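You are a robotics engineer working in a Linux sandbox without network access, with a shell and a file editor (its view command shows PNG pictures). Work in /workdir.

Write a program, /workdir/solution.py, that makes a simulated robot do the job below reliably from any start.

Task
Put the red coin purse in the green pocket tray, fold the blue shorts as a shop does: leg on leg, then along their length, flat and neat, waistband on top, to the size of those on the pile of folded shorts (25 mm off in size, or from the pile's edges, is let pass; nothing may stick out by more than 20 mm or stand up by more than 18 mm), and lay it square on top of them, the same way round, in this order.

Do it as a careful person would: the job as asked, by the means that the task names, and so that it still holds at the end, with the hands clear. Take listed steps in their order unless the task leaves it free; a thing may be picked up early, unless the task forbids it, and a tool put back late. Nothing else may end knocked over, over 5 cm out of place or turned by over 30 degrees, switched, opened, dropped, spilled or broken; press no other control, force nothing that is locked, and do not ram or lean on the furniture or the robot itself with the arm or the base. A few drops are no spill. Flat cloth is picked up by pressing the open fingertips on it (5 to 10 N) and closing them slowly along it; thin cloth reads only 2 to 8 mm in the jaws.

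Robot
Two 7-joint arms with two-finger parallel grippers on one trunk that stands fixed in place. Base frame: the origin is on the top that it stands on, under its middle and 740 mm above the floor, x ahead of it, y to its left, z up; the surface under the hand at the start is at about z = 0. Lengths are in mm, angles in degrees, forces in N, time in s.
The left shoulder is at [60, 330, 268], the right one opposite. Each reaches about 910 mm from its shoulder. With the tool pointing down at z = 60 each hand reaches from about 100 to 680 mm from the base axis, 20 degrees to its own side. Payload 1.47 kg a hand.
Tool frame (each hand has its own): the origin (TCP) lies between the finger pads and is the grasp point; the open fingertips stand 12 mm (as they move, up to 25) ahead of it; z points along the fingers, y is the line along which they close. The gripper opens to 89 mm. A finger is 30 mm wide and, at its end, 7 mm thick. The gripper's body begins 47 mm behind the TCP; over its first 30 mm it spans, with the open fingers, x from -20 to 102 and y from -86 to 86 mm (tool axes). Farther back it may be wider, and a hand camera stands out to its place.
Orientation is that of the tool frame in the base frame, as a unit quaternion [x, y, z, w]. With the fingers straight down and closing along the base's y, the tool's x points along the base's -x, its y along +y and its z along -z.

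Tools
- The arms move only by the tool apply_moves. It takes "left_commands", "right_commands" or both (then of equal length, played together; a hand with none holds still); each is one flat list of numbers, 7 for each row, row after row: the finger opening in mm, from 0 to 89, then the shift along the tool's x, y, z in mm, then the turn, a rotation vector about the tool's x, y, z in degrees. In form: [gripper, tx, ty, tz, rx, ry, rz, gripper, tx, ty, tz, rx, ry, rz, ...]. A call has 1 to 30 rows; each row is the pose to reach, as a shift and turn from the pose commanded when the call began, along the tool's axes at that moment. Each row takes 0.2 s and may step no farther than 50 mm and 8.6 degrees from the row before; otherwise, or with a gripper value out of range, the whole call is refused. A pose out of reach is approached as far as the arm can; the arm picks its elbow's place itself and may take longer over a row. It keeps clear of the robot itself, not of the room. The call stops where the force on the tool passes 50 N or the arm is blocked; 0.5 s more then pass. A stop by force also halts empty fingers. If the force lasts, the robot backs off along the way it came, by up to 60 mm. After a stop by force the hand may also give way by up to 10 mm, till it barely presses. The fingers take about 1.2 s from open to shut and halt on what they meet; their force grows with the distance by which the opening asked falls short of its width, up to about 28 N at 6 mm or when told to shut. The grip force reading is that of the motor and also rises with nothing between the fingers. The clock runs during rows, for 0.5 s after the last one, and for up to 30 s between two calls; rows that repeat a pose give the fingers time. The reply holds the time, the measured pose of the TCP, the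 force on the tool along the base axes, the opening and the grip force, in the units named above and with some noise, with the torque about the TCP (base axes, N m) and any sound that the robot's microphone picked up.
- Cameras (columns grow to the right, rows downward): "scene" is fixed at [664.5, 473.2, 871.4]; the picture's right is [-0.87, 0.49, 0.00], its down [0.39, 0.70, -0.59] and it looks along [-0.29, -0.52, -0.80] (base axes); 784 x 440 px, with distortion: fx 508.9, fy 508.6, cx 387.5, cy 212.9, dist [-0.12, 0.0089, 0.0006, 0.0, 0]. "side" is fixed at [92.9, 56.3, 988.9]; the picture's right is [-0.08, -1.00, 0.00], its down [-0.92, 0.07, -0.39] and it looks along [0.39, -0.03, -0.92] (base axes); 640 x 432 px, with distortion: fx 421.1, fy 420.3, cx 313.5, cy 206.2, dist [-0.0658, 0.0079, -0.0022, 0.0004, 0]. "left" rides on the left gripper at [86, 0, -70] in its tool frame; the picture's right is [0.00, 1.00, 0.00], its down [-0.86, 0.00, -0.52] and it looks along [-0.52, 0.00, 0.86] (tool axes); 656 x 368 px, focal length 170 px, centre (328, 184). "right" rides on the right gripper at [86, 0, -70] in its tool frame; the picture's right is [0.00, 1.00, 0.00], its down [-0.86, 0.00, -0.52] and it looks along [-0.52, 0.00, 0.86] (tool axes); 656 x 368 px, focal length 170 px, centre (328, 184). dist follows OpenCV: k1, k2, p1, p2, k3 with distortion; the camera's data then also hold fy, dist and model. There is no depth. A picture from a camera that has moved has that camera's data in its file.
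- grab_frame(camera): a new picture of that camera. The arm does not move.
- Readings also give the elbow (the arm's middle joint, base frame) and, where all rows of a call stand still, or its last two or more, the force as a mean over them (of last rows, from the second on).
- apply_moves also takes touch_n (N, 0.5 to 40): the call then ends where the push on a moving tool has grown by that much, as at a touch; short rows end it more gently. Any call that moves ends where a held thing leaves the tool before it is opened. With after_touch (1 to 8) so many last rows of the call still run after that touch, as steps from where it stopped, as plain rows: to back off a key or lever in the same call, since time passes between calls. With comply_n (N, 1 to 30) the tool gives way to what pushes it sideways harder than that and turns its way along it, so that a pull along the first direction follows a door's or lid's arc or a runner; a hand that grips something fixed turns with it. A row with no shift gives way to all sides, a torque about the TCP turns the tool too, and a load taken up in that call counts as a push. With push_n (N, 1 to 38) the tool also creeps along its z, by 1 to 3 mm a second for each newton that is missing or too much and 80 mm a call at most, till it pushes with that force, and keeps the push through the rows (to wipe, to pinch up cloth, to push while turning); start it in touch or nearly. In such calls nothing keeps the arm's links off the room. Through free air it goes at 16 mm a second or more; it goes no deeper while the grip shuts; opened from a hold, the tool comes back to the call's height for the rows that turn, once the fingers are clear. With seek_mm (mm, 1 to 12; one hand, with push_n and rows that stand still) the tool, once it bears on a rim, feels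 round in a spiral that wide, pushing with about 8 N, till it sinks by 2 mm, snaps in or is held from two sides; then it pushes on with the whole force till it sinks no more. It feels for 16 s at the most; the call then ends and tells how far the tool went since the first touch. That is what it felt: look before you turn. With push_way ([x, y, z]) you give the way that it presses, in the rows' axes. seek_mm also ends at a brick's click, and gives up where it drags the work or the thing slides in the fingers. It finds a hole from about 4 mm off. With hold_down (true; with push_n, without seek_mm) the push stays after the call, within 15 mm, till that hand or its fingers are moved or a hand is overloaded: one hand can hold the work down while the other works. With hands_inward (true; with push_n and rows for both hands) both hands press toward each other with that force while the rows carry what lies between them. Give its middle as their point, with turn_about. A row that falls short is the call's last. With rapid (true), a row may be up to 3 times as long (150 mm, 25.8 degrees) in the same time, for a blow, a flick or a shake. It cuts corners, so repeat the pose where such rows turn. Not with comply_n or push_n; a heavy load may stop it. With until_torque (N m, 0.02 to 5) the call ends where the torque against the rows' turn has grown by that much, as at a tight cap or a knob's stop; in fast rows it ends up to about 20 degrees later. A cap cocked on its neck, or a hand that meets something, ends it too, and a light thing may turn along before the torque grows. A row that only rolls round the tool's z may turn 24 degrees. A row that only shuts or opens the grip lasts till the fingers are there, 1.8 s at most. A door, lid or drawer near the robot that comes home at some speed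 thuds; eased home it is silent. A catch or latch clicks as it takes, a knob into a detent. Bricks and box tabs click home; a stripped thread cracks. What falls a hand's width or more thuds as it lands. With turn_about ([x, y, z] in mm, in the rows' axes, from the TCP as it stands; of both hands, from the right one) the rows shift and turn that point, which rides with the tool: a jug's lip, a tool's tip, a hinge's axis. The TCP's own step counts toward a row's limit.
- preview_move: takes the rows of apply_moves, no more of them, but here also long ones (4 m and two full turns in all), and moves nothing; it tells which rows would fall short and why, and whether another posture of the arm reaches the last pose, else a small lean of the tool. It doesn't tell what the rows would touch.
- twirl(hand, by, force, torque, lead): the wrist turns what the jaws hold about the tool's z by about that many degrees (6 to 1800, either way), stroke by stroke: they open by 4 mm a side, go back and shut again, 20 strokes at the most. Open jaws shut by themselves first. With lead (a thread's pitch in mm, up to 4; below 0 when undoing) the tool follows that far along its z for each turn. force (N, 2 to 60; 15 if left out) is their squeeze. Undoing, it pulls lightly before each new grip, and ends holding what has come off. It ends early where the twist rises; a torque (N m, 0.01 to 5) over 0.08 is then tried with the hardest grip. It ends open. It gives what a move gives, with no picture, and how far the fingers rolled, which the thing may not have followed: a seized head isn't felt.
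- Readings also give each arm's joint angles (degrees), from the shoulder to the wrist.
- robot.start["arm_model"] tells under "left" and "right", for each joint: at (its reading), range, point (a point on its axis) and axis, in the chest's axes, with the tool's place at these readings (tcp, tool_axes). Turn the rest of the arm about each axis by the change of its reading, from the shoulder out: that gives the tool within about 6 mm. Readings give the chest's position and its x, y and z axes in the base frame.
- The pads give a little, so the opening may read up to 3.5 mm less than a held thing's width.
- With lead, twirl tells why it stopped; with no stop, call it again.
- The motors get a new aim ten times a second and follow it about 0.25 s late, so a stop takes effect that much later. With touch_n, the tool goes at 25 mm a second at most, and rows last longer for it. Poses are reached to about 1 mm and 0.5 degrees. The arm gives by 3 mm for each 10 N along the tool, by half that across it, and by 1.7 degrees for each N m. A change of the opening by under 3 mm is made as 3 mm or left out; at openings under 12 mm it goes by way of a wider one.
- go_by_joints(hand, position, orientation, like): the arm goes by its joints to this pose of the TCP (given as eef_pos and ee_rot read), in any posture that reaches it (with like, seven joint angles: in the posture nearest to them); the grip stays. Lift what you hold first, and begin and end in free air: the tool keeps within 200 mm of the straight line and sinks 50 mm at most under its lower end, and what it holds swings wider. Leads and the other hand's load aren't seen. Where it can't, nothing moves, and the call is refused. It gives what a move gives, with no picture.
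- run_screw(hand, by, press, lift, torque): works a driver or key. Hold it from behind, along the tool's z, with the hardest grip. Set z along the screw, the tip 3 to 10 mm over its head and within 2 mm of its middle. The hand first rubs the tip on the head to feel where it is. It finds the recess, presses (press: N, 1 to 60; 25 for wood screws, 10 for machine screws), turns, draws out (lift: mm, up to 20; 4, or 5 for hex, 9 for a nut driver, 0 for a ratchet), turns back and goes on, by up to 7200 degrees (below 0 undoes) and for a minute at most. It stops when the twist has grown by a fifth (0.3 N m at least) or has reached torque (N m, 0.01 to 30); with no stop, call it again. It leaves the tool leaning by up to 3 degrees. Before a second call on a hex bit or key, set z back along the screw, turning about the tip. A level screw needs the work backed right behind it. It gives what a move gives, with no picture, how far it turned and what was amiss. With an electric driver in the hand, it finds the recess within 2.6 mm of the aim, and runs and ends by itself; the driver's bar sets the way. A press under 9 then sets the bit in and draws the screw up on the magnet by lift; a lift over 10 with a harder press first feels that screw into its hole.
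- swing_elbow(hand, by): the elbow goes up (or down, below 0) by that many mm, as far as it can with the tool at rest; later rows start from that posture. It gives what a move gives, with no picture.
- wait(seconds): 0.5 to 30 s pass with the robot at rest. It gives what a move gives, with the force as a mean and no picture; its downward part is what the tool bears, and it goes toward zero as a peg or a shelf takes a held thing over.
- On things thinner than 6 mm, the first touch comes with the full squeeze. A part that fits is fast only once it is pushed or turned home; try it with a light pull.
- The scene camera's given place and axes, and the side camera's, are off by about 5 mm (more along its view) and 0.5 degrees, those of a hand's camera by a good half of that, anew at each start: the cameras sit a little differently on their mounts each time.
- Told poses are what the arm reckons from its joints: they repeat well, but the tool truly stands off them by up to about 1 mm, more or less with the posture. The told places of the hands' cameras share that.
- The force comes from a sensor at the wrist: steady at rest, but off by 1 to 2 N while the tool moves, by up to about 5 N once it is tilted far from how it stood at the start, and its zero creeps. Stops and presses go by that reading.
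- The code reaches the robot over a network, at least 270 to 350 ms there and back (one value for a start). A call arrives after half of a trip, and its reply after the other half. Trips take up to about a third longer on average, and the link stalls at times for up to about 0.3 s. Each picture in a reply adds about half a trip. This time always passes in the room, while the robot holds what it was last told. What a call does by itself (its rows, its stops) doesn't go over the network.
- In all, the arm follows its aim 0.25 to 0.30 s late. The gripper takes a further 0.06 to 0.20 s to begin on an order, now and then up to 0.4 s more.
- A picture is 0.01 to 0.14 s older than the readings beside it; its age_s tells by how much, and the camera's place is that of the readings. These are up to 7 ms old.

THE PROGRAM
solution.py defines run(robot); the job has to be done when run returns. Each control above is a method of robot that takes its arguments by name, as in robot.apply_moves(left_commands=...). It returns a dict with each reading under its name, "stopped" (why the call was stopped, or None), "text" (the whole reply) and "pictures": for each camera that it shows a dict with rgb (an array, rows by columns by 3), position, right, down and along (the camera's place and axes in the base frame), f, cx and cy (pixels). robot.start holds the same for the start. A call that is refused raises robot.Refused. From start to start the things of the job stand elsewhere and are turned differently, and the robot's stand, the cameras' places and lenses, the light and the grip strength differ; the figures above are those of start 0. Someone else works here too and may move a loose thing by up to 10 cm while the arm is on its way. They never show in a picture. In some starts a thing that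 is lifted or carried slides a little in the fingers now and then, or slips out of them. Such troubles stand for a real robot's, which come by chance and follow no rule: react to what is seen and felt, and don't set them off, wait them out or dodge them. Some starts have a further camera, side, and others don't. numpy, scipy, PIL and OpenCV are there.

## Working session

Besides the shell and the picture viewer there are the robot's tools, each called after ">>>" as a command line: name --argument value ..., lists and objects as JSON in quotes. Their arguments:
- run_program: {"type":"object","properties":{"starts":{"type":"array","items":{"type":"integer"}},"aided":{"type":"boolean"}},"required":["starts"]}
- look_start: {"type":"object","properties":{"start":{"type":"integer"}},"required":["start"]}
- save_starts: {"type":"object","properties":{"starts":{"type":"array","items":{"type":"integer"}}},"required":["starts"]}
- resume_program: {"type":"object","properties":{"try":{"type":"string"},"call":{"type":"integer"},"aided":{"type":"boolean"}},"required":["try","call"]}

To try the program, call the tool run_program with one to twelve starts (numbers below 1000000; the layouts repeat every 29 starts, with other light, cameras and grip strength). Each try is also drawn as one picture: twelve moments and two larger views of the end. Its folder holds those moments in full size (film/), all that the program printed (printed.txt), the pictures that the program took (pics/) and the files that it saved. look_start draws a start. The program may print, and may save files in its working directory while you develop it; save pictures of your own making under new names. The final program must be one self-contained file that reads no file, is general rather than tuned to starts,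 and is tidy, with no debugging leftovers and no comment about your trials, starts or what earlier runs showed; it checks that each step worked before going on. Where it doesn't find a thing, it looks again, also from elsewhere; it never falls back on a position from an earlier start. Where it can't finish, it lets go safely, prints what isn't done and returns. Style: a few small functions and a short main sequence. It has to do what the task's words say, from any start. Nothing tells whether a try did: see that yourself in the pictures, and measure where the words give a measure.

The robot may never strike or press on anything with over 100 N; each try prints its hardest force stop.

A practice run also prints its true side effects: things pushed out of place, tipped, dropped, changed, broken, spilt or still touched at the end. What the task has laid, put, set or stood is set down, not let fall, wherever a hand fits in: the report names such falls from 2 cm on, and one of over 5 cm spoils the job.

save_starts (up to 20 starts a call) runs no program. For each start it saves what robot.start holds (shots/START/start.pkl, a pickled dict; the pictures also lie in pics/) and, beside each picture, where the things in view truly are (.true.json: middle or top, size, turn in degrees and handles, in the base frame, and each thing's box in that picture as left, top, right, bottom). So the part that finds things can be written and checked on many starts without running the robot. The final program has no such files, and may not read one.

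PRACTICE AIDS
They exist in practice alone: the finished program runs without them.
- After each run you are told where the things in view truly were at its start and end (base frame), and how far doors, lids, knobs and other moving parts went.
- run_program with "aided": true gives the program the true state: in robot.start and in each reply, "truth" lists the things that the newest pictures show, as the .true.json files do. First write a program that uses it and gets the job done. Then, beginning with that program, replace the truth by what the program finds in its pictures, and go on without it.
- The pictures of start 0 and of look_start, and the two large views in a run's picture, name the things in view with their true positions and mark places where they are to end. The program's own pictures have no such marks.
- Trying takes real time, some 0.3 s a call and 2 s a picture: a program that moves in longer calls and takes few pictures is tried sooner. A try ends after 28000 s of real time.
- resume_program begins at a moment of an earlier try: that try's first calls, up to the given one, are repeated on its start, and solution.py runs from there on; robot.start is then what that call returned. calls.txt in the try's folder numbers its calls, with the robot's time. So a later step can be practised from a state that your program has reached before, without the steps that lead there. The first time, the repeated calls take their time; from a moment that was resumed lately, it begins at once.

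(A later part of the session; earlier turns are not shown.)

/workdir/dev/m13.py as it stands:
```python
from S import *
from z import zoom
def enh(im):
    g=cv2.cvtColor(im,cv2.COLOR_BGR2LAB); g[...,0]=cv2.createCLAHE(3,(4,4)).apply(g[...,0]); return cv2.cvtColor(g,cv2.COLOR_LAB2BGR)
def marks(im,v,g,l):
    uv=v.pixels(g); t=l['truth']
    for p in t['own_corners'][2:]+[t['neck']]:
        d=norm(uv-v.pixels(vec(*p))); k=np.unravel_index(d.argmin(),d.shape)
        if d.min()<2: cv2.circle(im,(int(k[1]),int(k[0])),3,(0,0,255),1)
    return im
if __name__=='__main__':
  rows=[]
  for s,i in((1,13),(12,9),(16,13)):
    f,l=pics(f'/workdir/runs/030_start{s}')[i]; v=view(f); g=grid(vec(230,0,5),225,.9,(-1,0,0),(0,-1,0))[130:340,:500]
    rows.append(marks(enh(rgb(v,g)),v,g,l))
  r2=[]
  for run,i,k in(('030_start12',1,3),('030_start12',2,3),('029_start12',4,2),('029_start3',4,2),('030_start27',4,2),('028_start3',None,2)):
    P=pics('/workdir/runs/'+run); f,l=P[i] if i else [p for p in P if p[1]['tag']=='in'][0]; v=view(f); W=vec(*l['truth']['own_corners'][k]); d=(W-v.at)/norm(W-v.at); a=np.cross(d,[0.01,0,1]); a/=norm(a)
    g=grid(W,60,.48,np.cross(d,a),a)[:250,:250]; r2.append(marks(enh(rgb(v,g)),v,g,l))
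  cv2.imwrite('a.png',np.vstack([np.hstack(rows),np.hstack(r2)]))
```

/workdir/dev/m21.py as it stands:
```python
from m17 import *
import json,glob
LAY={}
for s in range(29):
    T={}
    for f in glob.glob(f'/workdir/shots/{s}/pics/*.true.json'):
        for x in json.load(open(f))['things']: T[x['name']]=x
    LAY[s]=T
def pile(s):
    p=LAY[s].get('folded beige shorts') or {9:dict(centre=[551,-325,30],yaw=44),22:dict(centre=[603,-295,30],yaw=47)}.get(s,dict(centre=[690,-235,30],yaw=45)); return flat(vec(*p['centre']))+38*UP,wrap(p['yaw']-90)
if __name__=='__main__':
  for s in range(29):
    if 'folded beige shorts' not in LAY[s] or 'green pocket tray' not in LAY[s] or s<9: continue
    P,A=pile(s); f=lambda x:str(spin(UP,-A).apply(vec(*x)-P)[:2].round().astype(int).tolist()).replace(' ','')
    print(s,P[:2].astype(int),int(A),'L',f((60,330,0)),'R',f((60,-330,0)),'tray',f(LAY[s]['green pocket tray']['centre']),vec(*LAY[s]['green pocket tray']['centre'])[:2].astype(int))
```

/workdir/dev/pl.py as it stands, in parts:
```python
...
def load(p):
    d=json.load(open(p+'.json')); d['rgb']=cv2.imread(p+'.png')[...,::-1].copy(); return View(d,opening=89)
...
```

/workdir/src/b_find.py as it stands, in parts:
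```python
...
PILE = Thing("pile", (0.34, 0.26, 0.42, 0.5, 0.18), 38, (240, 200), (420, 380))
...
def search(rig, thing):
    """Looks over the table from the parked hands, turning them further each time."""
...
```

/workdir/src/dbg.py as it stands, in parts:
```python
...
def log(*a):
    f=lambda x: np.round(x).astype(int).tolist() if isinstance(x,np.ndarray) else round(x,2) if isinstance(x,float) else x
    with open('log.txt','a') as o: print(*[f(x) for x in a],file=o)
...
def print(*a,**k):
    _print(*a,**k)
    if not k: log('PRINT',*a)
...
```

```bash
cd /workdir/src; cat f_fold.py g_main.py xh.py dbg.py; cat ed.py; cat ../dev/g.sh
```

```text
# ---------------------------------------------------------------- onto the pile

SPARE = 110                # how much of the hands' reach the stiffness of the cloth makes up for
HOLD = 150                 # between the hands, along the doubled waistband
DEPTH = 12                 # from its edge to the left hand's grip


def hold_band(rig, middle, end, pitch, lean=62):
    """Both hands with the doubled waistband between two places, its legs pitched ahead from straight down."""
    yaw = heading(end - middle) - 90
    frame = spin(UP, yaw) * spin([1, 0, 0], np.degrees(np.arcsin((end - middle)[2] / norm(end - middle))))
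    splay = np.clip(rig.bearing("left", end) + 12 - yaw, 5, 45)     # keeps the left wrist from locking straight
    left = frame * spin([0, 1, 0], -pitch) * tool(90, splay, 180)
    right = frame * tool(80, lean, 180 - min(90, pitch * 72 / lean))
    return {"right": Pose(middle + right.apply([INSET, 0, 0]), right), "left": Pose(end + left.apply(DEPTH * UP), left)}


def upright(pile, bend, skew, pitch, lift=0):
    """The waistband when the legs lie in place up to a line across the pile and the rest hangs above that line."""
    hinge, arc = vec(bend, 0, 0), np.radians(pitch)
    curve = vec(42 * np.sin(arc) + 25 * (1 - np.cos(arc)), 0, 42 * (1 - np.cos(arc)) + 25 * (arc - np.sin(arc)))
    unfolded = vec(1.5 * pile.size[0] + 42, 15 - pile.size[1] / 2, 0) + [[0, 0, 0], [0, HOLD, 0]]
    return *(spin(toward(90 - skew), -90).apply(unfolded - hinge) + hinge - curve + lift * UP), pitch


def fold_stages(rig, pile, hand, lack):
    """Poses that lay the legs away from the robot and bring the waistband back, for a hand that lacks some reach."""
    def level(x, z, *angles):
        return vec(x, 15 - pile.size[1] / 2, z), vec(x + 2, 15 + HOLD - pile.size[1] / 2, z), *angles

    far, short, stages = pile.size[0] / 2, vec(max(lack - SPARE, 0), 0, 0), []
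    lays = [upright(pile, *how) for how in ((far - 200, 15, 105, 55), (far - 200, 15, 105), (35, 13, 97), (far - 5, 0, 90))]
    for middle, end, *angles in lays + [level(15, 175, 80), level(-30, 135, 74), level(-70, 95, 66, 52),
                                        level(4 - far, 46, 52, 42), level(2 - far, 34, 52, 42)]:
        tight, free = (end, middle) if hand == "left" else (middle, end)
        tight[0] = min(tight[0], far - 82 - min(lack, SPARE))
        free[0] = min(free[0], tight[0] + 50)
        centre, half = (middle + end) / 2 - short, (end - middle) / norm(end - middle) * HOLD / 2
        stages.append(hold_band(rig, pile.place(*centre - half), pile.place(*centre + half), *angles))
    return stages


def draw_out(rig, hand, steeper):
    """Opens the fingers a little, swings them out from under the cloth and rises, ending so much steeper."""
    here = rig.pose(hand)
    yaw = heading(here.rot.apply(UP))
    rig.move(hand, *[Pose(here.at - out * toward(yaw) + up * UP, spin(toward(yaw + 90), swing) * here.rot, 22)
                     for out, up, swing in ((0, 0, 0), (0, 0, 0), (60, 4, 20), (65, 100, steeper))], step=25, slack=50)


def release(rig, pile, short):
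    """Lets go with the right hand, which then pins the cloth so that the left one does not drag it."""
    draw_out(rig, "right", 21)
    rot = rig.pose("right").rot
    rig.move("right", *[pinch_pose(pile.place(-45 - short, -15, z), rot, 14) for z in (100, 45)])
    rig.move("right", Pose(rig.pose("right").at - 45 * UP), step=5, touch_n=4)
    draw_out(rig, "left", -5)
    rig.move_both([{hand: Pose(rig.pose(hand).at + 110 * UP - 40 * flat(rig.pose(hand).rot.apply(UP)))
                    for hand in HANDS}, dict.fromkeys(HANDS, Pose(grip=OPEN))], slack=50)


def rock(rig):
    """Rocks the hanging shorts, which lets the side seams fall in together."""
    middle = vec(450, -40, 605)
    for droop, pitch in ((35, 60), (15, 105)) * 2:
        end = middle + spin(toward(-10), -droop).apply(HOLD * toward(80))
        rig.move_both([hold_band(rig, middle, end, pitch)] * 2, calm=3)


def plan_fold(rig, pile):
    """The stages of the fold as far out as both arms reach, and by how much it then falls short of the pile."""
    hand, lacks = max(HANDS, key=lambda h: rig.distance(h, pile.at)), np.arange(0, 350, 10)
    farthest = [[stage[hand]] for lack in lacks for stage in fold_stages(rig, pile, hand, lack - 10)[:4:3]]
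    lack = lacks[(rig.arms[hand].rate(farthest)[0].reshape(-1, 2).max(1) < 70).argmax()]
    return fold_stages(rig, pile, hand, lack), max(lack - SPARE, 0)


def legs_askew(rig, pile, short):
    """How far the legs that hang over the pile are to the left of their place."""
    rig.wait(2)
    view, spots = rig.picture("right"), grid(pile.place(-30 - short, -70, 100), 100, 2)
    legs = outlines(view.shows(view.match("blue") + 0.06, spots), spots)
    if not (legs and holds(rig, "left", 3) and holds(rig, "right", 3)):
        raise Trouble("the shorts slipped out of a hand")
    return np.clip(pile.local(legs[0])[:, 1].min() + pile.size[1] / 4, -40, 40)


def lay_on_pile(rig, pile):
    """Folds the shorts along their length as it lays them down."""
    pic(rig,'zip','left'); p=rig.pose('left'); log('WTOOL',rig.robot.n,p.rot.inv().apply(cloth()[2:]-p.at),rig.opening('left')) #dev
    stages, short = plan_fold(rig, pile)
    log('PILE',pile.at,pile.yaw,pile.size,short) #dev
    rock(rig)
    rig.move_both(stages[:1], calm=8)
    rig.raise_elbows()
    askew = legs_askew(rig, pile, short) * toward(pile.yaw + 90)
    log('ASK',askew @ toward(pile.yaw + 90)); result(rig,pile,'HANG') #dev
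    for stage, share in zip(stages, (0.9, 0.9, 0.65, 0.35, 0.2)):
        stage.update({hand: pose._replace(at=pose.at - share * askew) for hand, pose in stage.items()})
    rig.move_both(stages[:1], step=5, calm=6)
    rig.move_both(stages[1:4], step=25, calm=3)
    rig.raise_elbows()
    pic(rig,'r3','right'); result(rig,pile,'TURN') #dev
    rig.move_both(stages[4:], step=25)
    release(rig, pile, short)


def fold_outline(rig, hand, pile):
    """The outline of the folded shorts in the pile's frame."""
    rig.robot.tag='top' #dev
    for outline in cloth_outline(rig.look(hand, pile.at, 330), grid(pile.at + 15 * UP, 420, 1)):
        result(rig,pile); log('SEEN',pile.local(outline).min(0)[:2],pile.local(outline).max(0)[:2]) #dev
        return flat(pile.local(outline))
    raise Trouble("the shorts do not lie on the pile")


def pull_into_place(rig, hand, pile, outline):
    """Pinches the fold ahead of the shorts' middle and draws them over the middle of the pile."""
    off = (outline.min(0) + outline.max(0)) / 2
    grip = vec(outline[np.abs(outline[:, 1] - off[1] + 25) < 20, 0].max() - 22, off[1] - 25, 0)
    turns = list(product((90, -90), (0, 20, -20, 35, -35)))
    ways = [[pinch_pose(pile.place(*spot + height * UP), tool(pile.yaw + turn, tilt), 70)
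             for spot, height in ((grip, 120), (grip, 35), (grip - off, 10))] for turn, tilt in turns]
    above, near, _ = rig.travel(hand, ways, [abs(tilt) for _, tilt in turns])
    rig.move(hand, above, near)
    pinch(rig, hand)
    pic(rig,'pull','scene',hand) #dev
    start, shift = rig.pose(hand).at, pile.place(*-off) - pile.at
    if holds(rig, hand, 3):
        rig.move(hand, Pose(start + 10 * UP), Pose(start + shift + 10 * UP), Pose(start + shift + 5 * UP), step=10)
    pic(rig,'pull','scene') #dev
    rig.move(hand, Pose(grip=70), Pose(rig.pose(hand).at + 100 * UP), Pose(grip=OPEN), step=20)


def flatten(rig, hand, pile):
    """Pats the fold flat, row by row, down to the height that a first touch finds in the middle of the cloth."""
    def over(spot, height, rot):
        return pinch_pose(pile.place(*spot, height), rot, 22)

    middle, across = (10, -50), np.linspace(100, -125, 6)
    spots = [(pile.size[0] / 2 - back, y) for back, way in ((20, 1), (50, -1), (80, 1)) for y in across[::way]]
    turns = list(product((0, 45, -45, 90, -90), (20, 35, 50)))
    ways = [[over(spot, height, tool(pile.yaw + turn, tilt)) for spot, height in ((middle, 130), (spots[0], 10), (spots[5], 10))]
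            for turn, tilt in turns]
    rot = rig.travel(hand, ways, [abs(turn) / 9 + tilt / 3 for turn, tilt in turns])[0].rot
    rig.move(hand, Pose(grip=22), over(middle, 40, rot))
    rig.move(hand, over(middle, 0, rot), step=4, touch_n=3)
    low = np.clip(rig.pose(hand).at[2] - over(middle, 0, rot).at[2], 4, 16)
    log('LOW',rig.pose(hand).at[2] - over(middle, 0, rot).at[2]) #dev
    rig.move(hand, over(middle, 60, rot), *[over(spot, low + up, rot) for spot in spots for up in (50, 8, 0, 0, 0, 50)], step=35)
    rig.move(hand, over(spots[-1], 130, rot)._replace(grip=OPEN))


# ---------------------------------------------------------------- the job

def survey(rig):
    """The rough places of the purse, the tray, the shorts and the pile."""
    views = [rig.view(*shot) for shot in rig.robot.start["pictures"].items()]
    places = {thing: locate(views, thing) for thing in (PURSE, TRAY, HEAP, PILE)}
    return {thing: search(rig, thing) if place is None else place for thing, place in places.items()}


def nearer_hand(rig, place):
    """The hand nearer to a place, with the other one out of its way."""
    hand = min(HANDS, key=lambda h: rig.distance(h, place))
    rig.park(OTHER[hand])
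    return hand


def fold_leg_on_leg(rig, heap_at, tray):
    """Ends with the shorts hanging leg on leg, held at both ends of the doubled waistband."""
    holder, sense = lift_shorts(rig, heap_at)
    log('PICK',holder,sense) #dev
    taker, yaw = OTHER[holder], np.clip(heading(tray.at), -18, 0)
    rig.travel(taker, [[side_view(taker, hang_pose(holder, sense).at - DROP * UP, aside) for aside in (102, 120)]])
    hang(rig, holder, sense)
    take_free_corner(rig, taker, sense)
    lay_band(rig, yaw, {taker: 0, holder: 90 + 90 * sense})
    smooth_out(rig, yaw, tray)
    take_middle(rig, yaw)
    join_ends(rig)


def tidy_fold(rig, pile):
    """Squares the folded shorts up with the pile, pats them flat and measures them against its edges."""
    hand = nearer_hand(rig, pile.at)
    outline = fold_outline(rig, hand, pile)
    if norm(outline.min(0) + outline.max(0)) / 2 > 12:
        pull_into_place(rig, hand, pile, outline)
        fold_outline(rig, hand, pile) #dev
    flatten(rig, hand, pile)
    outline = fold_outline(rig, hand, pile)
    if np.abs(np.array([-outline.min(0), outline.max(0)]) - pile.size / 2).max() > 25:
        raise Trouble("the shorts' edges are off those of the pile")


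def let_go(rig):
    """Lowers whatever the hands hold onto the bare table, opens them and parks them."""
    holding = [hand for hand in HANDS if holds(rig, hand)]
    with suppress(Trouble, rig.robot.Refused):
        if holding and max(rig.pose(hand).at[2] for hand in holding) > 130:
            middle = np.mean([rig.pose(hand).at for hand in holding], 0)
            rig.move_both([{hand: Pose(flat(rig.pose(hand).at - middle) + vec(400, 0, 130)) for hand in holding}],
                          step=20, touch_n=10)
    with suppress(Trouble, rig.robot.Refused):
        rig.move_both([dict.fromkeys(HANDS, Pose(grip=OPEN)), {hand: Pose(rig.pose(hand).at + 80 * UP) for hand in HANDS}])
    for hand in HANDS:
        with suppress(Trouble, rig.robot.Refused):
            rig.park(hand)


def run(robot):
    rig = Rig(robot)
    left_to_do = ["put the purse in the tray", "fold the shorts and lay them on the pile"]
    try:
        places = survey(rig)
        tray = stow_purse(rig, places[PURSE], places[TRAY], places[PILE])
        left_to_do.pop(0)
        pile = Pile(inspect(rig, nearer_hand(rig, places[PILE]), PILE, places[PILE], 380)[0])
        fold_leg_on_leg(rig, places[HEAP], tray)
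        lay_on_pile(rig, pile)
        tidy_fold(rig, pile)
    except (Trouble, robot.Refused) as trouble:
        print(f"Not done: {'; '.join(left_to_do)} ({trouble}).")
    let_go(rig)
def held(C,A,droop,pl,pr,w=164,tw=0):
    v=toward(A+90); b=spin(toward(A),-droop).apply(v)
    Rr=spin(v,-pr)*tool(A-90,-min(90-droop,62)); Rl=spin(b,-pl)*tool(A-90,max(droop-10,0),tw)
    return {'right':Pose(C,Rr),'left':Pose(C+w*b+Rl.apply(35*UP),Rl)}
def rel(rig,tag,h,k):
    p=rig.pose(h); c=cloth(); log(tag,p.rot.inv().apply(c[k]-p.at),rig.opening(h),'CW2',int(norm(c[4]-c[2])),'CW3',int(norm(c[4]-c[3])))
def result(rig,pile,tag='END'):
    t=TRUTH['blue shorts']; b=pile.local(np.array(t['corners']))
    log(tag,pile.local(cloth()),'box',b.min(0)[:2],b.max(0)[:2],'top',t['top_z'])
def truepile():
    t=TRUTH['folded beige shorts']; p=Pile.__new__(Pile); p.at=flat(vec(*t['centre']))+38*UP; p.yaw=wrap(t['yaw']-90); p.size=vec(274,304,0); p.at=p.place(0,-3,0); return p
def rezip(rig):
    r=rig.pose('right'); top=r.at; yaw=heading(r.rot.apply([1,0,0]))
    fork=lambda ahead,below,grip=None: Pose(top+spin(UP,yaw).apply([ahead,0,-below]),tool(yaw,76),grip)
    rig.move("left", fork(-39, 120), fork(-39, 120, grip=18), Pose()); rig.move("left", fork(-42, SPAN-4), Pose(grip=SHUT), step=10)
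def dofold(rig,pile):
    pic(rig,'zip','left'); p=rig.pose('left'); log('WTOOL',rig.robot.n,p.rot.inv().apply(cloth()[2:]-p.at),rig.opening('left'))
    st=[hold_band(rig,DEPTH,*s) for s in fold_stages(pile,'left',LACK)]; shake_out(rig); rig.move_both(st[:1],calm=8); rig.raise_elbows(); rig.wait(2)
    pic(rig,'hang','scene'); result(rig,pile,'HANG')
    rig.move_both(st[1:4],step=25,calm=3); rig.raise_elbows(); pic(rig,'turn','scene'); result(rig,pile,'TURN')
    rig.move_both(st[4:],step=25); release(rig); log('N',rig.robot.n)


def profile(rig,pile):
    for a in (0,80):
        rots=[tool(pile.yaw+a+d,t,180) for d in(0,20,-20) for t in(75,60)]
        try: rig.travel('right',[[Pose(pile.at+30*UP-235*toward(heading(r.apply(UP)))-r.apply(CAMERA),r)] for r in rots],[0,1,5,6,5,6],False); pic(rig,'prof','right')
        except Trouble: pass
def finish(rig,pile):
    rig.park('left'); rig.robot.tag='top'; rig.look('right',pile.at,330); pic(rig,'end','scene'); result(rig,pile)
def air(rig,pile,droop=15,pitch=105,d=(0,0,0),hold=None):
    m,e,_=upright(pile,-75,15,105,90); c=pile.place(*((m+e)/2+d)); h=spin(toward(pile.yaw),-droop).apply((hold or HOLD)/2*toward(pile.yaw+80))
    return hold_band(rig,DEPTH,c-h,c+h,pitch)
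def state(rig,pile,tag):
    rig.wait(1.5); pic(rig,'hang','scene'); c=pile.local(cloth()); b=pile.local(np.array(TRUTH['blue shorts']['corners']))
    log('ST',tag,c[:2]-c[4],'gap',int(norm(c[0]-c[1])),'w',int(np.ptp(b[:,1])),'CW',norm(c[2:4]-c[4]),rig.opening('left'),rig.opening('right'))
def shake(rig,pile,d,n=4,**k):
    st=[air(rig,pile,d=s*vec(*d),**k) for s in [1,-1]*n+[0]]
    rig.state=rig.robot.apply_moves(rapid=True,**{k:v for h in HANDS for k,v in rig.rows(h,[s[h] for s in st]).items()})
def band(rig,x,y,z,yaw,droop,pitch=105,hold=None):
    m=vec(x,y,z); return hold_band(rig,DEPTH,m,m+spin(toward(yaw),-droop).apply((hold or HOLD)*toward(yaw+90)),pitch)
def state2(rig,tag,w=1):
    rig.wait(w); pic(rig,'hang','scene'); c=cloth(); y=heading(c[2]+c[3]-2*c[4])-90; L=lambda p:spin(UP,-y).apply(p-c[4]); b=L(np.array(TRUTH['blue shorts']['corners']))
    log('ST',tag,L(c[:2]),'gap',int(norm(c[0]-c[1])),'v',vec(b[:,1].min(),b[:,1].max()),'CW',norm(c[2:4]-c[4]),rig.opening('left'),rig.opening('right'))
def devpile(x,y,yaw):
    p=Pile.__new__(Pile); p.at=vec(x,y,38); p.yaw=yaw; p.size=vec(274,304,0); return p

# ================= development only =================
import json as _json, time as _time, traceback as _tb
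_T0=_time.time(); TRUTH={}; RIG=[None]
def log(*a):
    f=lambda x: np.round(x).astype(int).tolist() if isinstance(x,np.ndarray) else round(x,2) if isinstance(x,float) else x
    with open('log.txt','a') as o: print(*[f(x) for x in a],file=o)
def cloth():
    t=TRUTH.get('blue shorts'); return np.array(t['own_corners']+[t['neck']]) if t else np.zeros((5,3))
class Spy:
    def __init__(s,r):
        s.r=r; s.start=dict(r.start); s.Refused=r.Refused; s.last=r.start; s.n=0; s.np=0; s.tag=''
        s.start['pictures']={**{h:dict(rgb=np.zeros((30,500,3),np.uint8),position=[0,0,0],right=[1,0,0],down=[0,1,0],along=[0,0,1],f=1,cx=0,cy=0) for h in HANDS},**(r.start.get('pictures') or {})}
        if 'arm_model' not in s.start: s.start['arm_model']=ARM_MODEL
        for t in r.start.get('truth') or []: TRUTH[t['name']]=t
    def __getattr__(s,name):
        def call(**kw):
            who=[f.name for f in _tb.extract_stack()[:-1] if f.name not in('move','move_both','<listcomp>','picture','travel','wait','pic')][-1]
            s.n+=1
            try: L=getattr(s.r,name)(**kw)
            except s.Refused as e:
                log(f'#{s.n} {who} REFUSED',str(e)[:80],kw.get('hand'),np.array(kw.get('position',[])),np.array(kw.get('like',[]))); raise
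            for t in L.get('truth') or []: TRUTH[t['name']]=t
            I=lambda v:' '.join('%.0f'%x for x in v)
            if name=='grab_frame':
                t=TRUTH.get('blue shorts')
                with open('piclog.txt','a') as f: print(_json.dumps({'cam':kw['camera'],'tag':s.tag or who,'truth':t,**{k:s.last[k] for h in HANDS for k in(h+'_eef_pos',h+'_ee_rot',h+'_opening')}}),file=f)
                log(f'#{s.n}   pic{s.np}',kw['camera'],s.tag or who,*((str(cloth().astype(int).tolist()).replace(', ',','),t['top_z']) if t else ())); s.np+=1; s.tag=''
            elif 'left_eef_pos' in L:
                s.last=L; hs=[h for h in HANDS if h+'_commands' in kw or kw.get('hand')==h]
                log(f"#{s.n} [{_time.time()-_T0:.0f}s t={L['time']:.0f}] {who}{'*' if name=='go_by_joints' else ''}",*[f"{h[0].upper()}({I(L[h+'_eef_pos'])}) o={L[h+'_opening']} F({I(L[h+'_ft_force'])}) q({I(L[h+'_joint angles'])})" for h in hs],(L['stopped'] or '')[:100])
                x=[l[:150] for l in L['text'].split('\n') if l and not l.startswith(('left_','right_','chest','time','stopped in','stops so')) and 'allow a turn' not in l]
                if x: log('      !',x)
            return L
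        return call
def pic(rig,tag,*cams):
    for c in cams:
        try: rig.robot.tag=tag; v=rig.picture(c)
        except rig.robot.Refused: v=None
    return v
def resume(robot):
    rig=Rig(robot); rig.casts=dict.fromkeys(HANDS,(0,0))
    for h in HANDS: rig.grips[h]=0 if rig.opening(h)<12 else min(89,rig.opening(h))
    return rig
def variant(robot,n):
    return int(abs(robot.start['pictures']['scene']['position']).sum()*10+.5)%n
_run=run; _print=print
def print(*a,**k):
    _print(*a,**k)
    if not k: log('PRINT',*a)
def run(robot):
    try: _run(Spy(robot))
    except Exception as e: log('CRASH',_tb.format_exc()[-700:])
ARM_MODEL={'left': {'at': [60.6, -20.62, -21.25, 114.76, -7.37, 84.55, -138.79], 'range': [[-175.0, 175.0], [-116.0, 118.0], [-175.0, 175.0], [-3.0, 181.0], [-175.0, 175.0], [-95.0, 178.0], [-175.0, 175.0]], 'point': [[60.0, 330.0, 0.0], [60.0, 330.0, 0.0], [9.4, 419.9, 274.3], [48.4, 389.3, 291.5], [316.6, 167.0, 335.8], [316.6, 167.0, 335.8], [373.8, 116.8, 238.9]], 'axis': [[0.0, 0.0, -1.0], [0.8712, 0.4909, 0.0], [0.1729, -0.3068, -0.9359], [0.6454, 0.7531, -0.1277], [-0.748, 0.657, 0.0939], [0.6599, 0.7513, 0.0001], [-0.0008, 0.0006, 1.0]], 'slides': [False, False, False, False, False, False, False], 'tcp': [373.9, 116.7, 89.1], 'tool_axes': [[-1.0, 0.0015, -0.0008], [0.0015, 1.0, -0.0006], [0.0008, -0.0006, -1.0]]}, 'right': {'at': [62.43, -34.53, -24.76, 123.76, -13.71, 88.27, -137.92], 'range': [[-175.0, 175.0], [-116.0, 118.0], [-175.0, 175.0], [-3.0, 181.0], [-175.0, 175.0], [-95.0, 178.0], [-175.0, 175.0]], 'point': [[60.0, -330.0, 0.0], [60.0, -330.0, 0.0], [-16.9, -477.2, 241.4], [20.8, -452.6, 268.4], [289.0, -235.5, 333.5], [289.0, -235.5, 333.5], [345.5, -184.5, 236.5]], 'axis': [[0.0, 0.0, 1.0], [-0.8865, 0.4628, 0.0], [-0.2623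, -0.5025, 0.8238], [-0.6453, 0.7261, 0.2374], [0.7423, 0.6694, -0.0298], [-0.6697, 0.7426, 0.0005], [0.0, 0.0007, -1.0]], 'slides': [False, False, False, False, False, False, False], 'tcp': [345.5, -184.4, 86.7], 'tool_axes': [[-1.0, 0.0005, 0.0], [0.0005, 1.0, 0.0007], [0.0, 0.0007, -1.0]]}}
KEYS={0: [676, -215], 1: [295, -381], 2: [325, -497], 3: [416, -709], 4: [415, -639], 5: [639, -218], 6: [297, -616], 7: [347, -622], 8: [322, -496], 9: [264, -629], 10: [365, -608], 11: [321, -632], 12: [375, -540], 13: [437, -523], 14: [681, -211], 15: [295, -666], 16: [772, 303], 17: [262, -485], 18: [671, -210], 19: [270, -654], 20: [304, -615], 21: [380, -654], 22: [312, -611], 23: [691, -207], 24: [296, -627], 25: [425, -581], 26: [291, -549], 27: [97, -579], 28: [401, -558]}
def layout():
    c=TRUTH['blue shorts']['centre']
    return min(KEYS,key=lambda k:np.hypot(KEYS[k][0]-c[0],KEYS[k][1]-c[1]))
def sub(f,a,b):
    p='/workdir/src/'+f; s=open(p).read(); assert s.count(a)==1,(f,s.count(a),a); open(p,'w').write(s.replace(a,b))
def put(f,name,text):
    """replace the top-level def/class of that name"""
    import re
    p='/workdir/src/'+f; s=open(p).read(); m=re.search(r'^(def|class) '+name+r'\b.*?(?=^\S|\Z)',s,re.S|re.M); assert m,name
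    open(p,'w').write(s[:m.start()]+(text.strip('\n')+'\n\n\n' if text else '')+s[m.end():])
#!/bin/bash
# g.sh run pattern
for d in /workdir/runs/$1_*; do echo "== ${d##*start}"; grep -h -E "${2:-XXX}|Trouble:|Error|REFUSED|PRINT" $d/log.txt | sed -E 's/ \[[0-9]+s t=[0-9]+\]//; s/, /,/g' | cut -c1-${3:-200}; done
```

```bash
cd /workdir/dev; cat en.py of.py; ls ../runs/138_start170 ../runs/138_start170/pics | head -80 | tr '\n' ' '; ./g.sh 138 "^(END|SEEN|ASK|TENT|PILE|TURN|HANG|WTOOL)" 170 | grep -A9 -E "== (170|167|166|159|171)"
```

```text
# en.py runs N cols [noside] : end state in the pile's frame
import sys
from m13 import *
from m21 import LAY,pile
PX={9:(vec(551,-325,38),-46)}
ims=[]; N=int(sys.argv[2])
for d in sorted(glob.glob(f'/workdir/runs/{sys.argv[1]}')):
    if not os.path.exists(d+'/piclog.txt'): continue
    s=int(d.split('start')[1])%29; P,A=PX.get(s) or pile(s)
    for f,l in pics(d):
        if l['tag'] not in('top','end') or (l['tag']=='end' and len(sys.argv)>4): continue
        v=view(f)
        if l['tag']=='top': g=grid(P+12*UP,215,430/N,-toward(A),-toward(A+90))[:N,:N]
        else: e=(P-v.at)/norm(P-v.at); a=np.cross(e,[0.01,0,1]); a/=norm(a); g=grid(P,215,430/N,np.cross(e,a),a)[:N,:N]
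        im=enh(rgb(v,g)); im=marks(im,v,g,l) if l['truth'] else im
        if l['tag']=='top': k=N/430; cv2.rectangle(im,(int((215-149)*k),int((215-137)*k)),(int((215+155)*k),int((215+137)*k)),(0,255,255),1)
        ims.append(cv2.putText(im.copy(),d.split('start')[1]+' '+str(l['truth'] and l['truth']['top_z']),(2,14),0,.45,(0,255,255),1))
sheet(ims,int(sys.argv[3]),'a.png')
import glob,re,sys,numpy as np
for p in sys.argv[1:]:
  for d in sorted(glob.glob(f'/workdir/runs/{p}_*')):
    t=open(d+'/log.txt').read(); g=lambda k:(lambda m:[float(x) for x in re.findall(r'-?\d+\.?\d*',m[-1])] if m else None)(re.findall(r'^'+k+r' (.*)$',t,re.M))
    b,te,w=g('BAND'),g('TENT'),g('WTOOL')
    if not(b and te and w): continue
    W=np.array(b[4:13]).reshape(3,3); T=np.array(te[:9]).reshape(3,3); Z=np.array(w[1:10]).reshape(3,3)
    r,l=(0,1) if W[0,1]<W[1,1] else (1,0); I=lambda v:str(np.round(v).astype(int).tolist()).replace(' ','')
    print(d[14:].replace('_start',':'),'yaw %.0f'%b[3],'R=W%d'%(r+2),'ang %.1f'%np.degrees((W[r,0]-W[l,0])/(W[l,1]-W[r,1])),'r',I(W[r]),'l',I(W[l]),'C',I(W[2,:2]),'| tent',I(T[r]),I(T[l]),I(T[2]),te[9],'| d',int(Z[r,2]-Z[l,2]),int(Z[r,0]-Z[l,0]))
../runs/138_start170: calls.txt film film.png log.txt piclog.txt pics printed.txt solution.py  ../runs/138_start170/pics: 000_left.json 000_left.png 000_right.json 000_right.png 000_scene.json 000_scene.png 000_side.json 000_side.png 004_right.json 004_right.png 006_right.json 006_right.png 010_right.json 010_right.png 018_right.json 018_right.png 025_right.json 025_right.png 028_right.json 028_right.png 030_right.json 030_right.png 033_right.json 033_right.png 039_right.json 039_right.png 059_left.json 059_left.png 061_left.json 061_left.png 064_left.json 064_left.png 066_left.json 066_left.png 069_left.json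 069_left.png 085_right.json 085_right.png 088_right.json 088_right.png 098_left.json 098_left.png 102_left.json 102_left.png 113_right.json 113_right.png 119_right.json 119_right.png 130_right.json 130_right.png 136_scene.json 136_scene.png 137_right.json 137_right.png 139_scene.json 139_scene.png 142_right.json 142_right.png 158_right.json 158_right.png == 159
TENT [[-42,-48,179],[-48,37,177],[-35,-9,-3]] 5.5
WTOOL 78 [[-21,-2,2],[-22,0,-21],[163,-9,-33]] 5.3
PILE [618,207,38] 0.41 [266,299,0] 0
ASK 4.85
HANG [[-51,173,46],[-10,136,39],[-97,160,462],[-116,155,459],[-137,1,513]] box [-115,-71] [2,204] top 552.0
TURN [[-47,169,-2],[-1,121,2],[75,40,259],[55,40,258],[54,-145,268]] box [-93,-156] [140,170] top 306.0
END [[-47,171,0],[-2,122,2],[-128,41,15],[-152,36,-5],[-142,-139,10]] box [-142,-150] [129,171] top 76.0
SEEN [-143,-159] [142,174]
END [[-47,171,0],[-2,122,2],[-127,41,15],[-151,35,-4],[-142,-139,10]] box [-142,-150] [118,171] top 68.0
--
== 166
TENT [[-43,-31,178],[-52,31,176],[-39,-1,-8]] 6.4
WTOOL 78 [[-21,-3,-5],[-22,3,-9],[167,0,-39]] 7.1
PILE [653,-366,38] -41.85 [271,300,0] 0
ASK -9.12
HANG [[-68,150,40],[-7,153,39],[-99,158,471],[-98,159,466],[-135,-5,520]] box [-100,-82] [14,194] top 558.0
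TURN [[-75,149,6],[-11,155,1],[-37,39,264],[-38,40,259],[19,-140,271]] box [-85,-102] [110,162] top 309.0
END [[-74,148,7],[-11,155,1],[-150,21,11],[-145,23,-3],[-140,-160,6]] box [-140,-160] [113,164] top 82.0
SEEN [-145,-162] [131,171]
END [[-74,148,8],[-10,156,1],[-150,21,10],[-146,24,-3],[-140,-160,6]] box [-140,-160] [120,165] top 81.0
--
== 167
TENT [[-41,-52,176],[-40,28,179],[-39,-11,-4]] 5.6
WTOOL 90 [[-20,-2,2],[-22,1,-12],[163,-11,-37]] 5.9
PILE [604,-298,38] -44.27 [267,297,0] 0
ASK 0.02
HANG [[-70,152,39],[-15,138,23],[-96,158,465],[-107,155,460],[-139,4,517]] box [-141,-79] [1,190] top 555.0
TURN [[-57,161,12],[-16,135,2],[62,46,258],[49,46,255],[58,-140,269]] box [-64,-145] [124,162] top 307.0
END [[-57,161,12],[-16,135,2],[-128,42,16],[-144,39,-1],[-153,-139,8]] box [-153,-146] [121,162] top 85.0
SEEN [-143,-155] [124,173]
END [[-46,161,14],[-17,134,2],[-88,55,19],[-116,48,4],[-140,-126,14]] box [-140,-154] [145,161] top 86.0
--
== 170
TENT [[-48,-53,165],[-48,31,185],[-41,1,-5]] 5.6
WTOOL 78 [[-17,-3,-12],[-29,3,-7],[164,1,-39]] 6.8
PILE [697,-255,38] -43.69 [268,295,0] 0
ASK -15.34
HANG [[-74,121,30],[-21,165,43],[-107,152,466],[-102,165,457],[-133,2,516]] box [-102,-91] [-9,193] top 554.0
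TURN [[-88,137,-1],[-20,169,-19],[15,48,258],[26,62,255],[57,-132,265]] box [-102,-124] [119,154] top 305.0
END [[-83,122,-20],[-20,169,-20],[-168,22,12],[-163,31,-8],[-145,-142,4]] box [-145,-144] [102,161] top 78.0
SEEN [-161,-142] [105,179]
END [[-93,132,-19],[-10,173,-21],[-117,47,28],[-133,47,7],[-136,-125,12]] box [-136,-150] [144,152] top 81.0
--
== 171
#25 look REFUSED it found no way there; nothing moved right [147,-489,182] [-108,-79,13,174,36,89,-104]
TENT [[-40,-51,179],[-51,1,168],[-38,-3,-7]] 5.9
WTOOL 80 [[-24,-1,-7],[-17,2,-2],[168,-2,-37]] 5.9
PILE [583,-227,38] -44.44 [273,304,0] 0
ASK -35.91
HANG [[-73,118,32],[-5,163,42],[-103,155,470],[-91,153,469],[-133,-5,524]] box [-109,-107] [-5,190] top 562.0
TURN [[-72,157,13],[-15,187,-37],[56,63,264],[65,59,260],[64,-130,273]] box [-94,-130] [145,156] top 311.0
END [[-72,157,12],[-15,187,-37],[-147,35,14],[-139,32,2],[-135,-150,8]] box [-135,-150] [136,161] top 75.0
SEEN [-143,-153] [141,175]
```

```bash
cd /workdir/dev; python3 en.py '138_*' 260 6 && echo ok
```

```text
ok
```

View /workdir/dev/a.png

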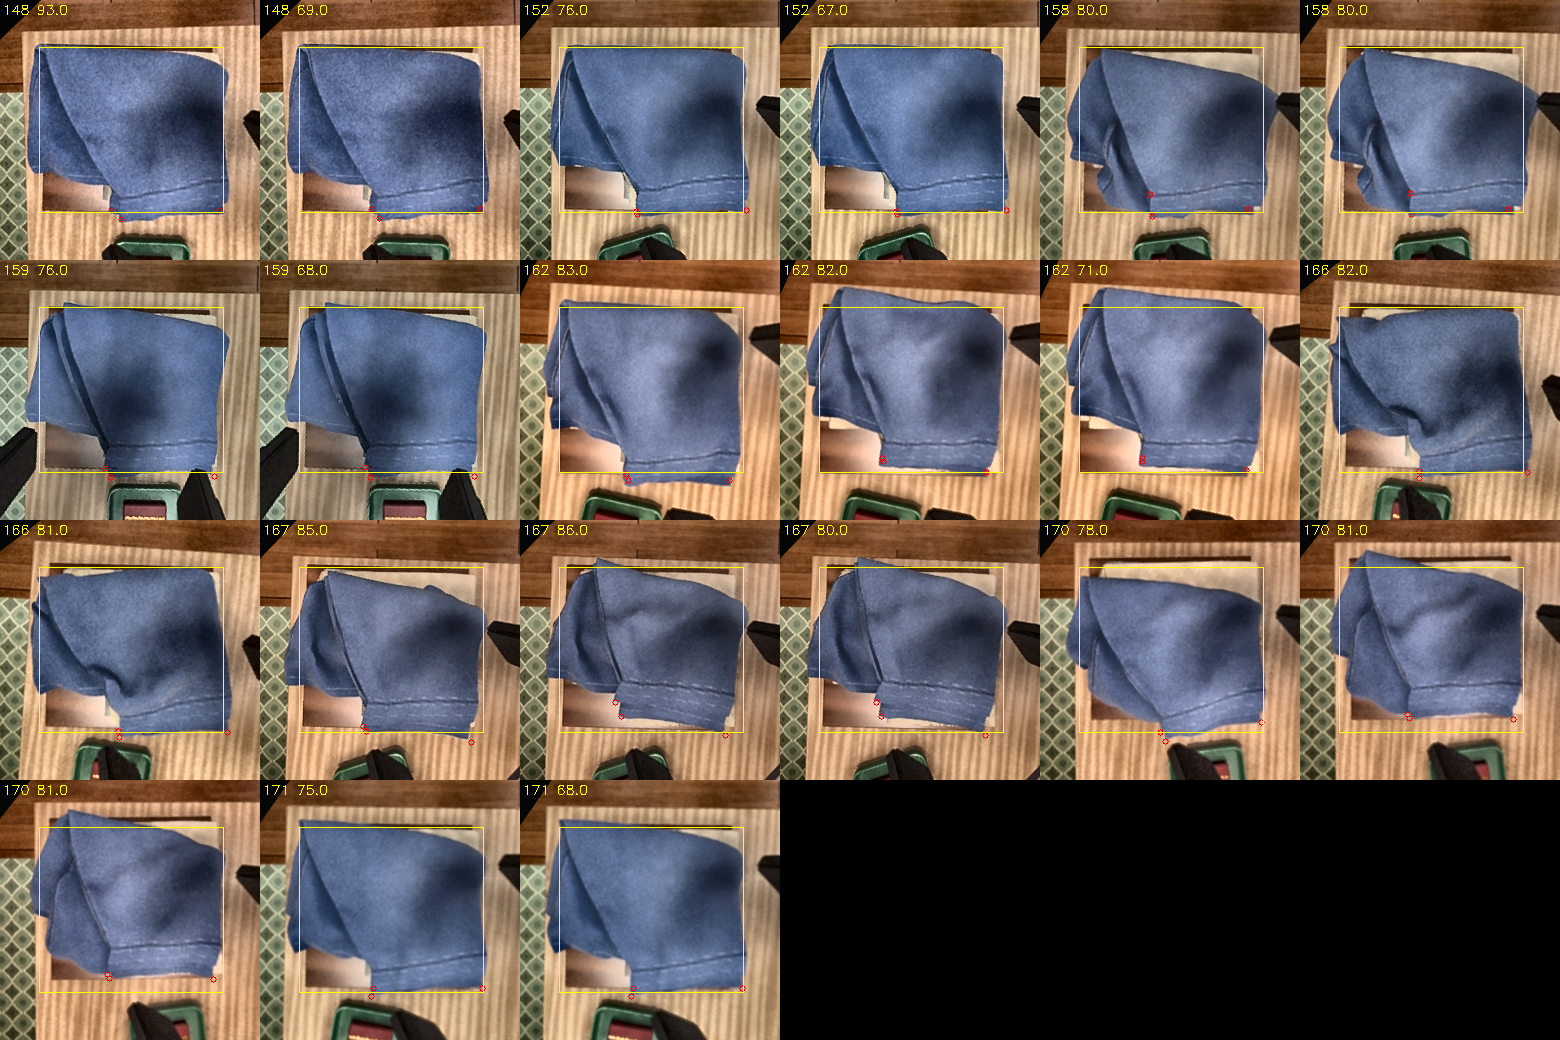

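```bash
cd /workdir/dev; cat > hc.py <<'E'
import sys,re,json,glob,numpy as np
from scipy.spatial.transform import Rotation as R
for p in sys.argv[1:]:
  for d in sorted(glob.glob(f'/workdir/runs/{p}_*')):
    t=open(d+'/log.txt').read(); m=re.search(r'^PILE (.*)$',t,re.M)
    if not m: continue
    v=[float(x) for x in re.findall(r'-?\d+\.?\d*',m[1])]; L=lambda q:R.from_euler('z',-v[3],degrees=True).apply(np.array(q)-v[:3])
    P=[json.loads(l) for l in open(d+'/piclog.txt')]; o=[]
    for tags in(('legs_askew','hang','lay_on_pile'),('top',)):
        q=[l for l in P if l['tag'] in tags]
        if q:
            tr=q[0]['truth']; c=L(tr['corners']); c=c[c[:,2]<200] if len(tags)>1 else c
            o.append(str(np.round(c[np.argsort(c[:,1])]).astype(int).tolist()).replace(' ','')+(' %d'%tr['top_z'] if len(tags)==1 else ''))
    print(d.split('start')[1],int(v[0]),int(v[1]),int(v[3]),*o)
E
python3 hc.py 138 136; tail -1 ../runs/138_start171/piclog.txt | cut -c1-900; python3 - <<'E'
import json,glob
f=sorted(glob.glob('/workdir/shots/0/pics/*scene*.true.json'))[0]
for t in json.load(open(f)) if isinstance(json.load(open(f)),list) else json.load(open(f))['things']:
    if 'beige' in t['name']: print(t)
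E
```

```text
148 653 -360 -47 [[-84,-98,102],[-70,-97,103],[9,180,178]] [[-131,-153,12],[102,-128,35],[134,153,11],[-74,163,-1]] 93
152 585 -280 -45 [[-23,-58,92],[7,182,179]] [[-134,-160,7],[116,-144,17],[137,140,9],[-53,150,15]] 76
158 653 -220 -44 [[-10,-109,111],[-95,-63,128],[-4,168,192]] [[57,-178,20],[-134,-138,10],[121,129,2],[-43,162,16]] 80
159 618 207 0 [[-63,-71,135],[-115,-53,93],[1,171,177]] [[94,-150,19],[-142,-139,10],[129,124,2],[-56,171,13]] 76
162 519 -137 -42 [[-100,-80,123],[-37,-73,111],[-9,177,153]] [[-150,-137,4],[120,-116,12],[144,133,8],[-56,143,29]] 83
166 653 -366 -41 [[-84,-82,99],[-100,-77,109],[13,177,197]] [[-140,-160,6],[112,-125,28],[-83,153,17],[112,164,8]] 82
167 604 -298 -44 [[-38,-78,92],[1,169,182]] [[69,-145,18],[-153,-138,8],[121,107,7],[-64,163,24]] 85
170 697 -255 -43 [[-54,-91,105],[-91,-67,120],[-9,193,186]] [[46,-144,17],[-145,-142,4],[-104,147,-15],[101,160,7]] 78
171 583 -227 -44 [[-87,-107,110],[-110,-95,103],[-5,190,172]] [[-136,-150,8],[81,-139,21],[-78,156,24],[135,161,1]] 75
118 598 -147 -40 [[-149,-137,3],[129,-135,11],[-94,101,21],[126,129,0]] 72
120 664 -284 -41 [[-133,-141,12],[131,-121,17],[134,141,-1],[-79,154,9]] 69
122 586 -310 -43 [[102,-147,17],[-156,-138,7],[-76,131,25],[131,137,-5]] 69
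126 630 -241 -44 [[-129,-134,9],[117,-128,20],[160,111,10],[-54,177,3]] 73
128 664 -207 -41 [[89,-152,12],[-153,-141,7],[-81,130,2],[109,130,0]] 78
129 661 -226 -75
133 517 -139 -42 [[-138,-143,12],[130,-105,13],[-79,122,16],[150,125,0]] 80
137 654 -358 -41
141 695 -254 -43 [[82,-160,17],[-127,-141,3],[116,134,11],[-53,146,4]] 74
143 500 -513 -91
{"cam": "right", "tag": "top", "truth": {"name": "blue shorts", "centre": [585.0, -229.0, 49.0], "corners": [[545.0, -387.0, 55.0], [793.0, -207.0, 36.0], [636.0, -61.0, 62.0], [381.0, -239.0, 46.0]], "top_z": 68.0, "own_corners": [[641.0, -64.0, 50.0], [703.0, -83.0, 1.0], [502.0, -99.0, 52.0], [507.0, -107.0, 40.0]], "lies_open": 0.33, "neck": [381.0, -239.0, 46.0]}, "left_eef_pos": [385.1, 387.2, 429.5], "left_ee_rot": [0.95, 0.08, 0.3, -0.027], "left_opening": 88.5, "right_eef_pos": [531.5, -236.4, 269.5], "right_ee_rot": [0.976, 0.096, 0.197, -0.018], "right_opening": 88.5}
{'name': 'folded beige shorts', 'centre': [619.0, 225.0, 30.0], 'size': [317.0, 278.0, 16.0], 'yaw': 91.0, 'tilt': 0, 'foot_top_z': [22.0, 38.0], 'box': [231, 285, 418, 463]}
```

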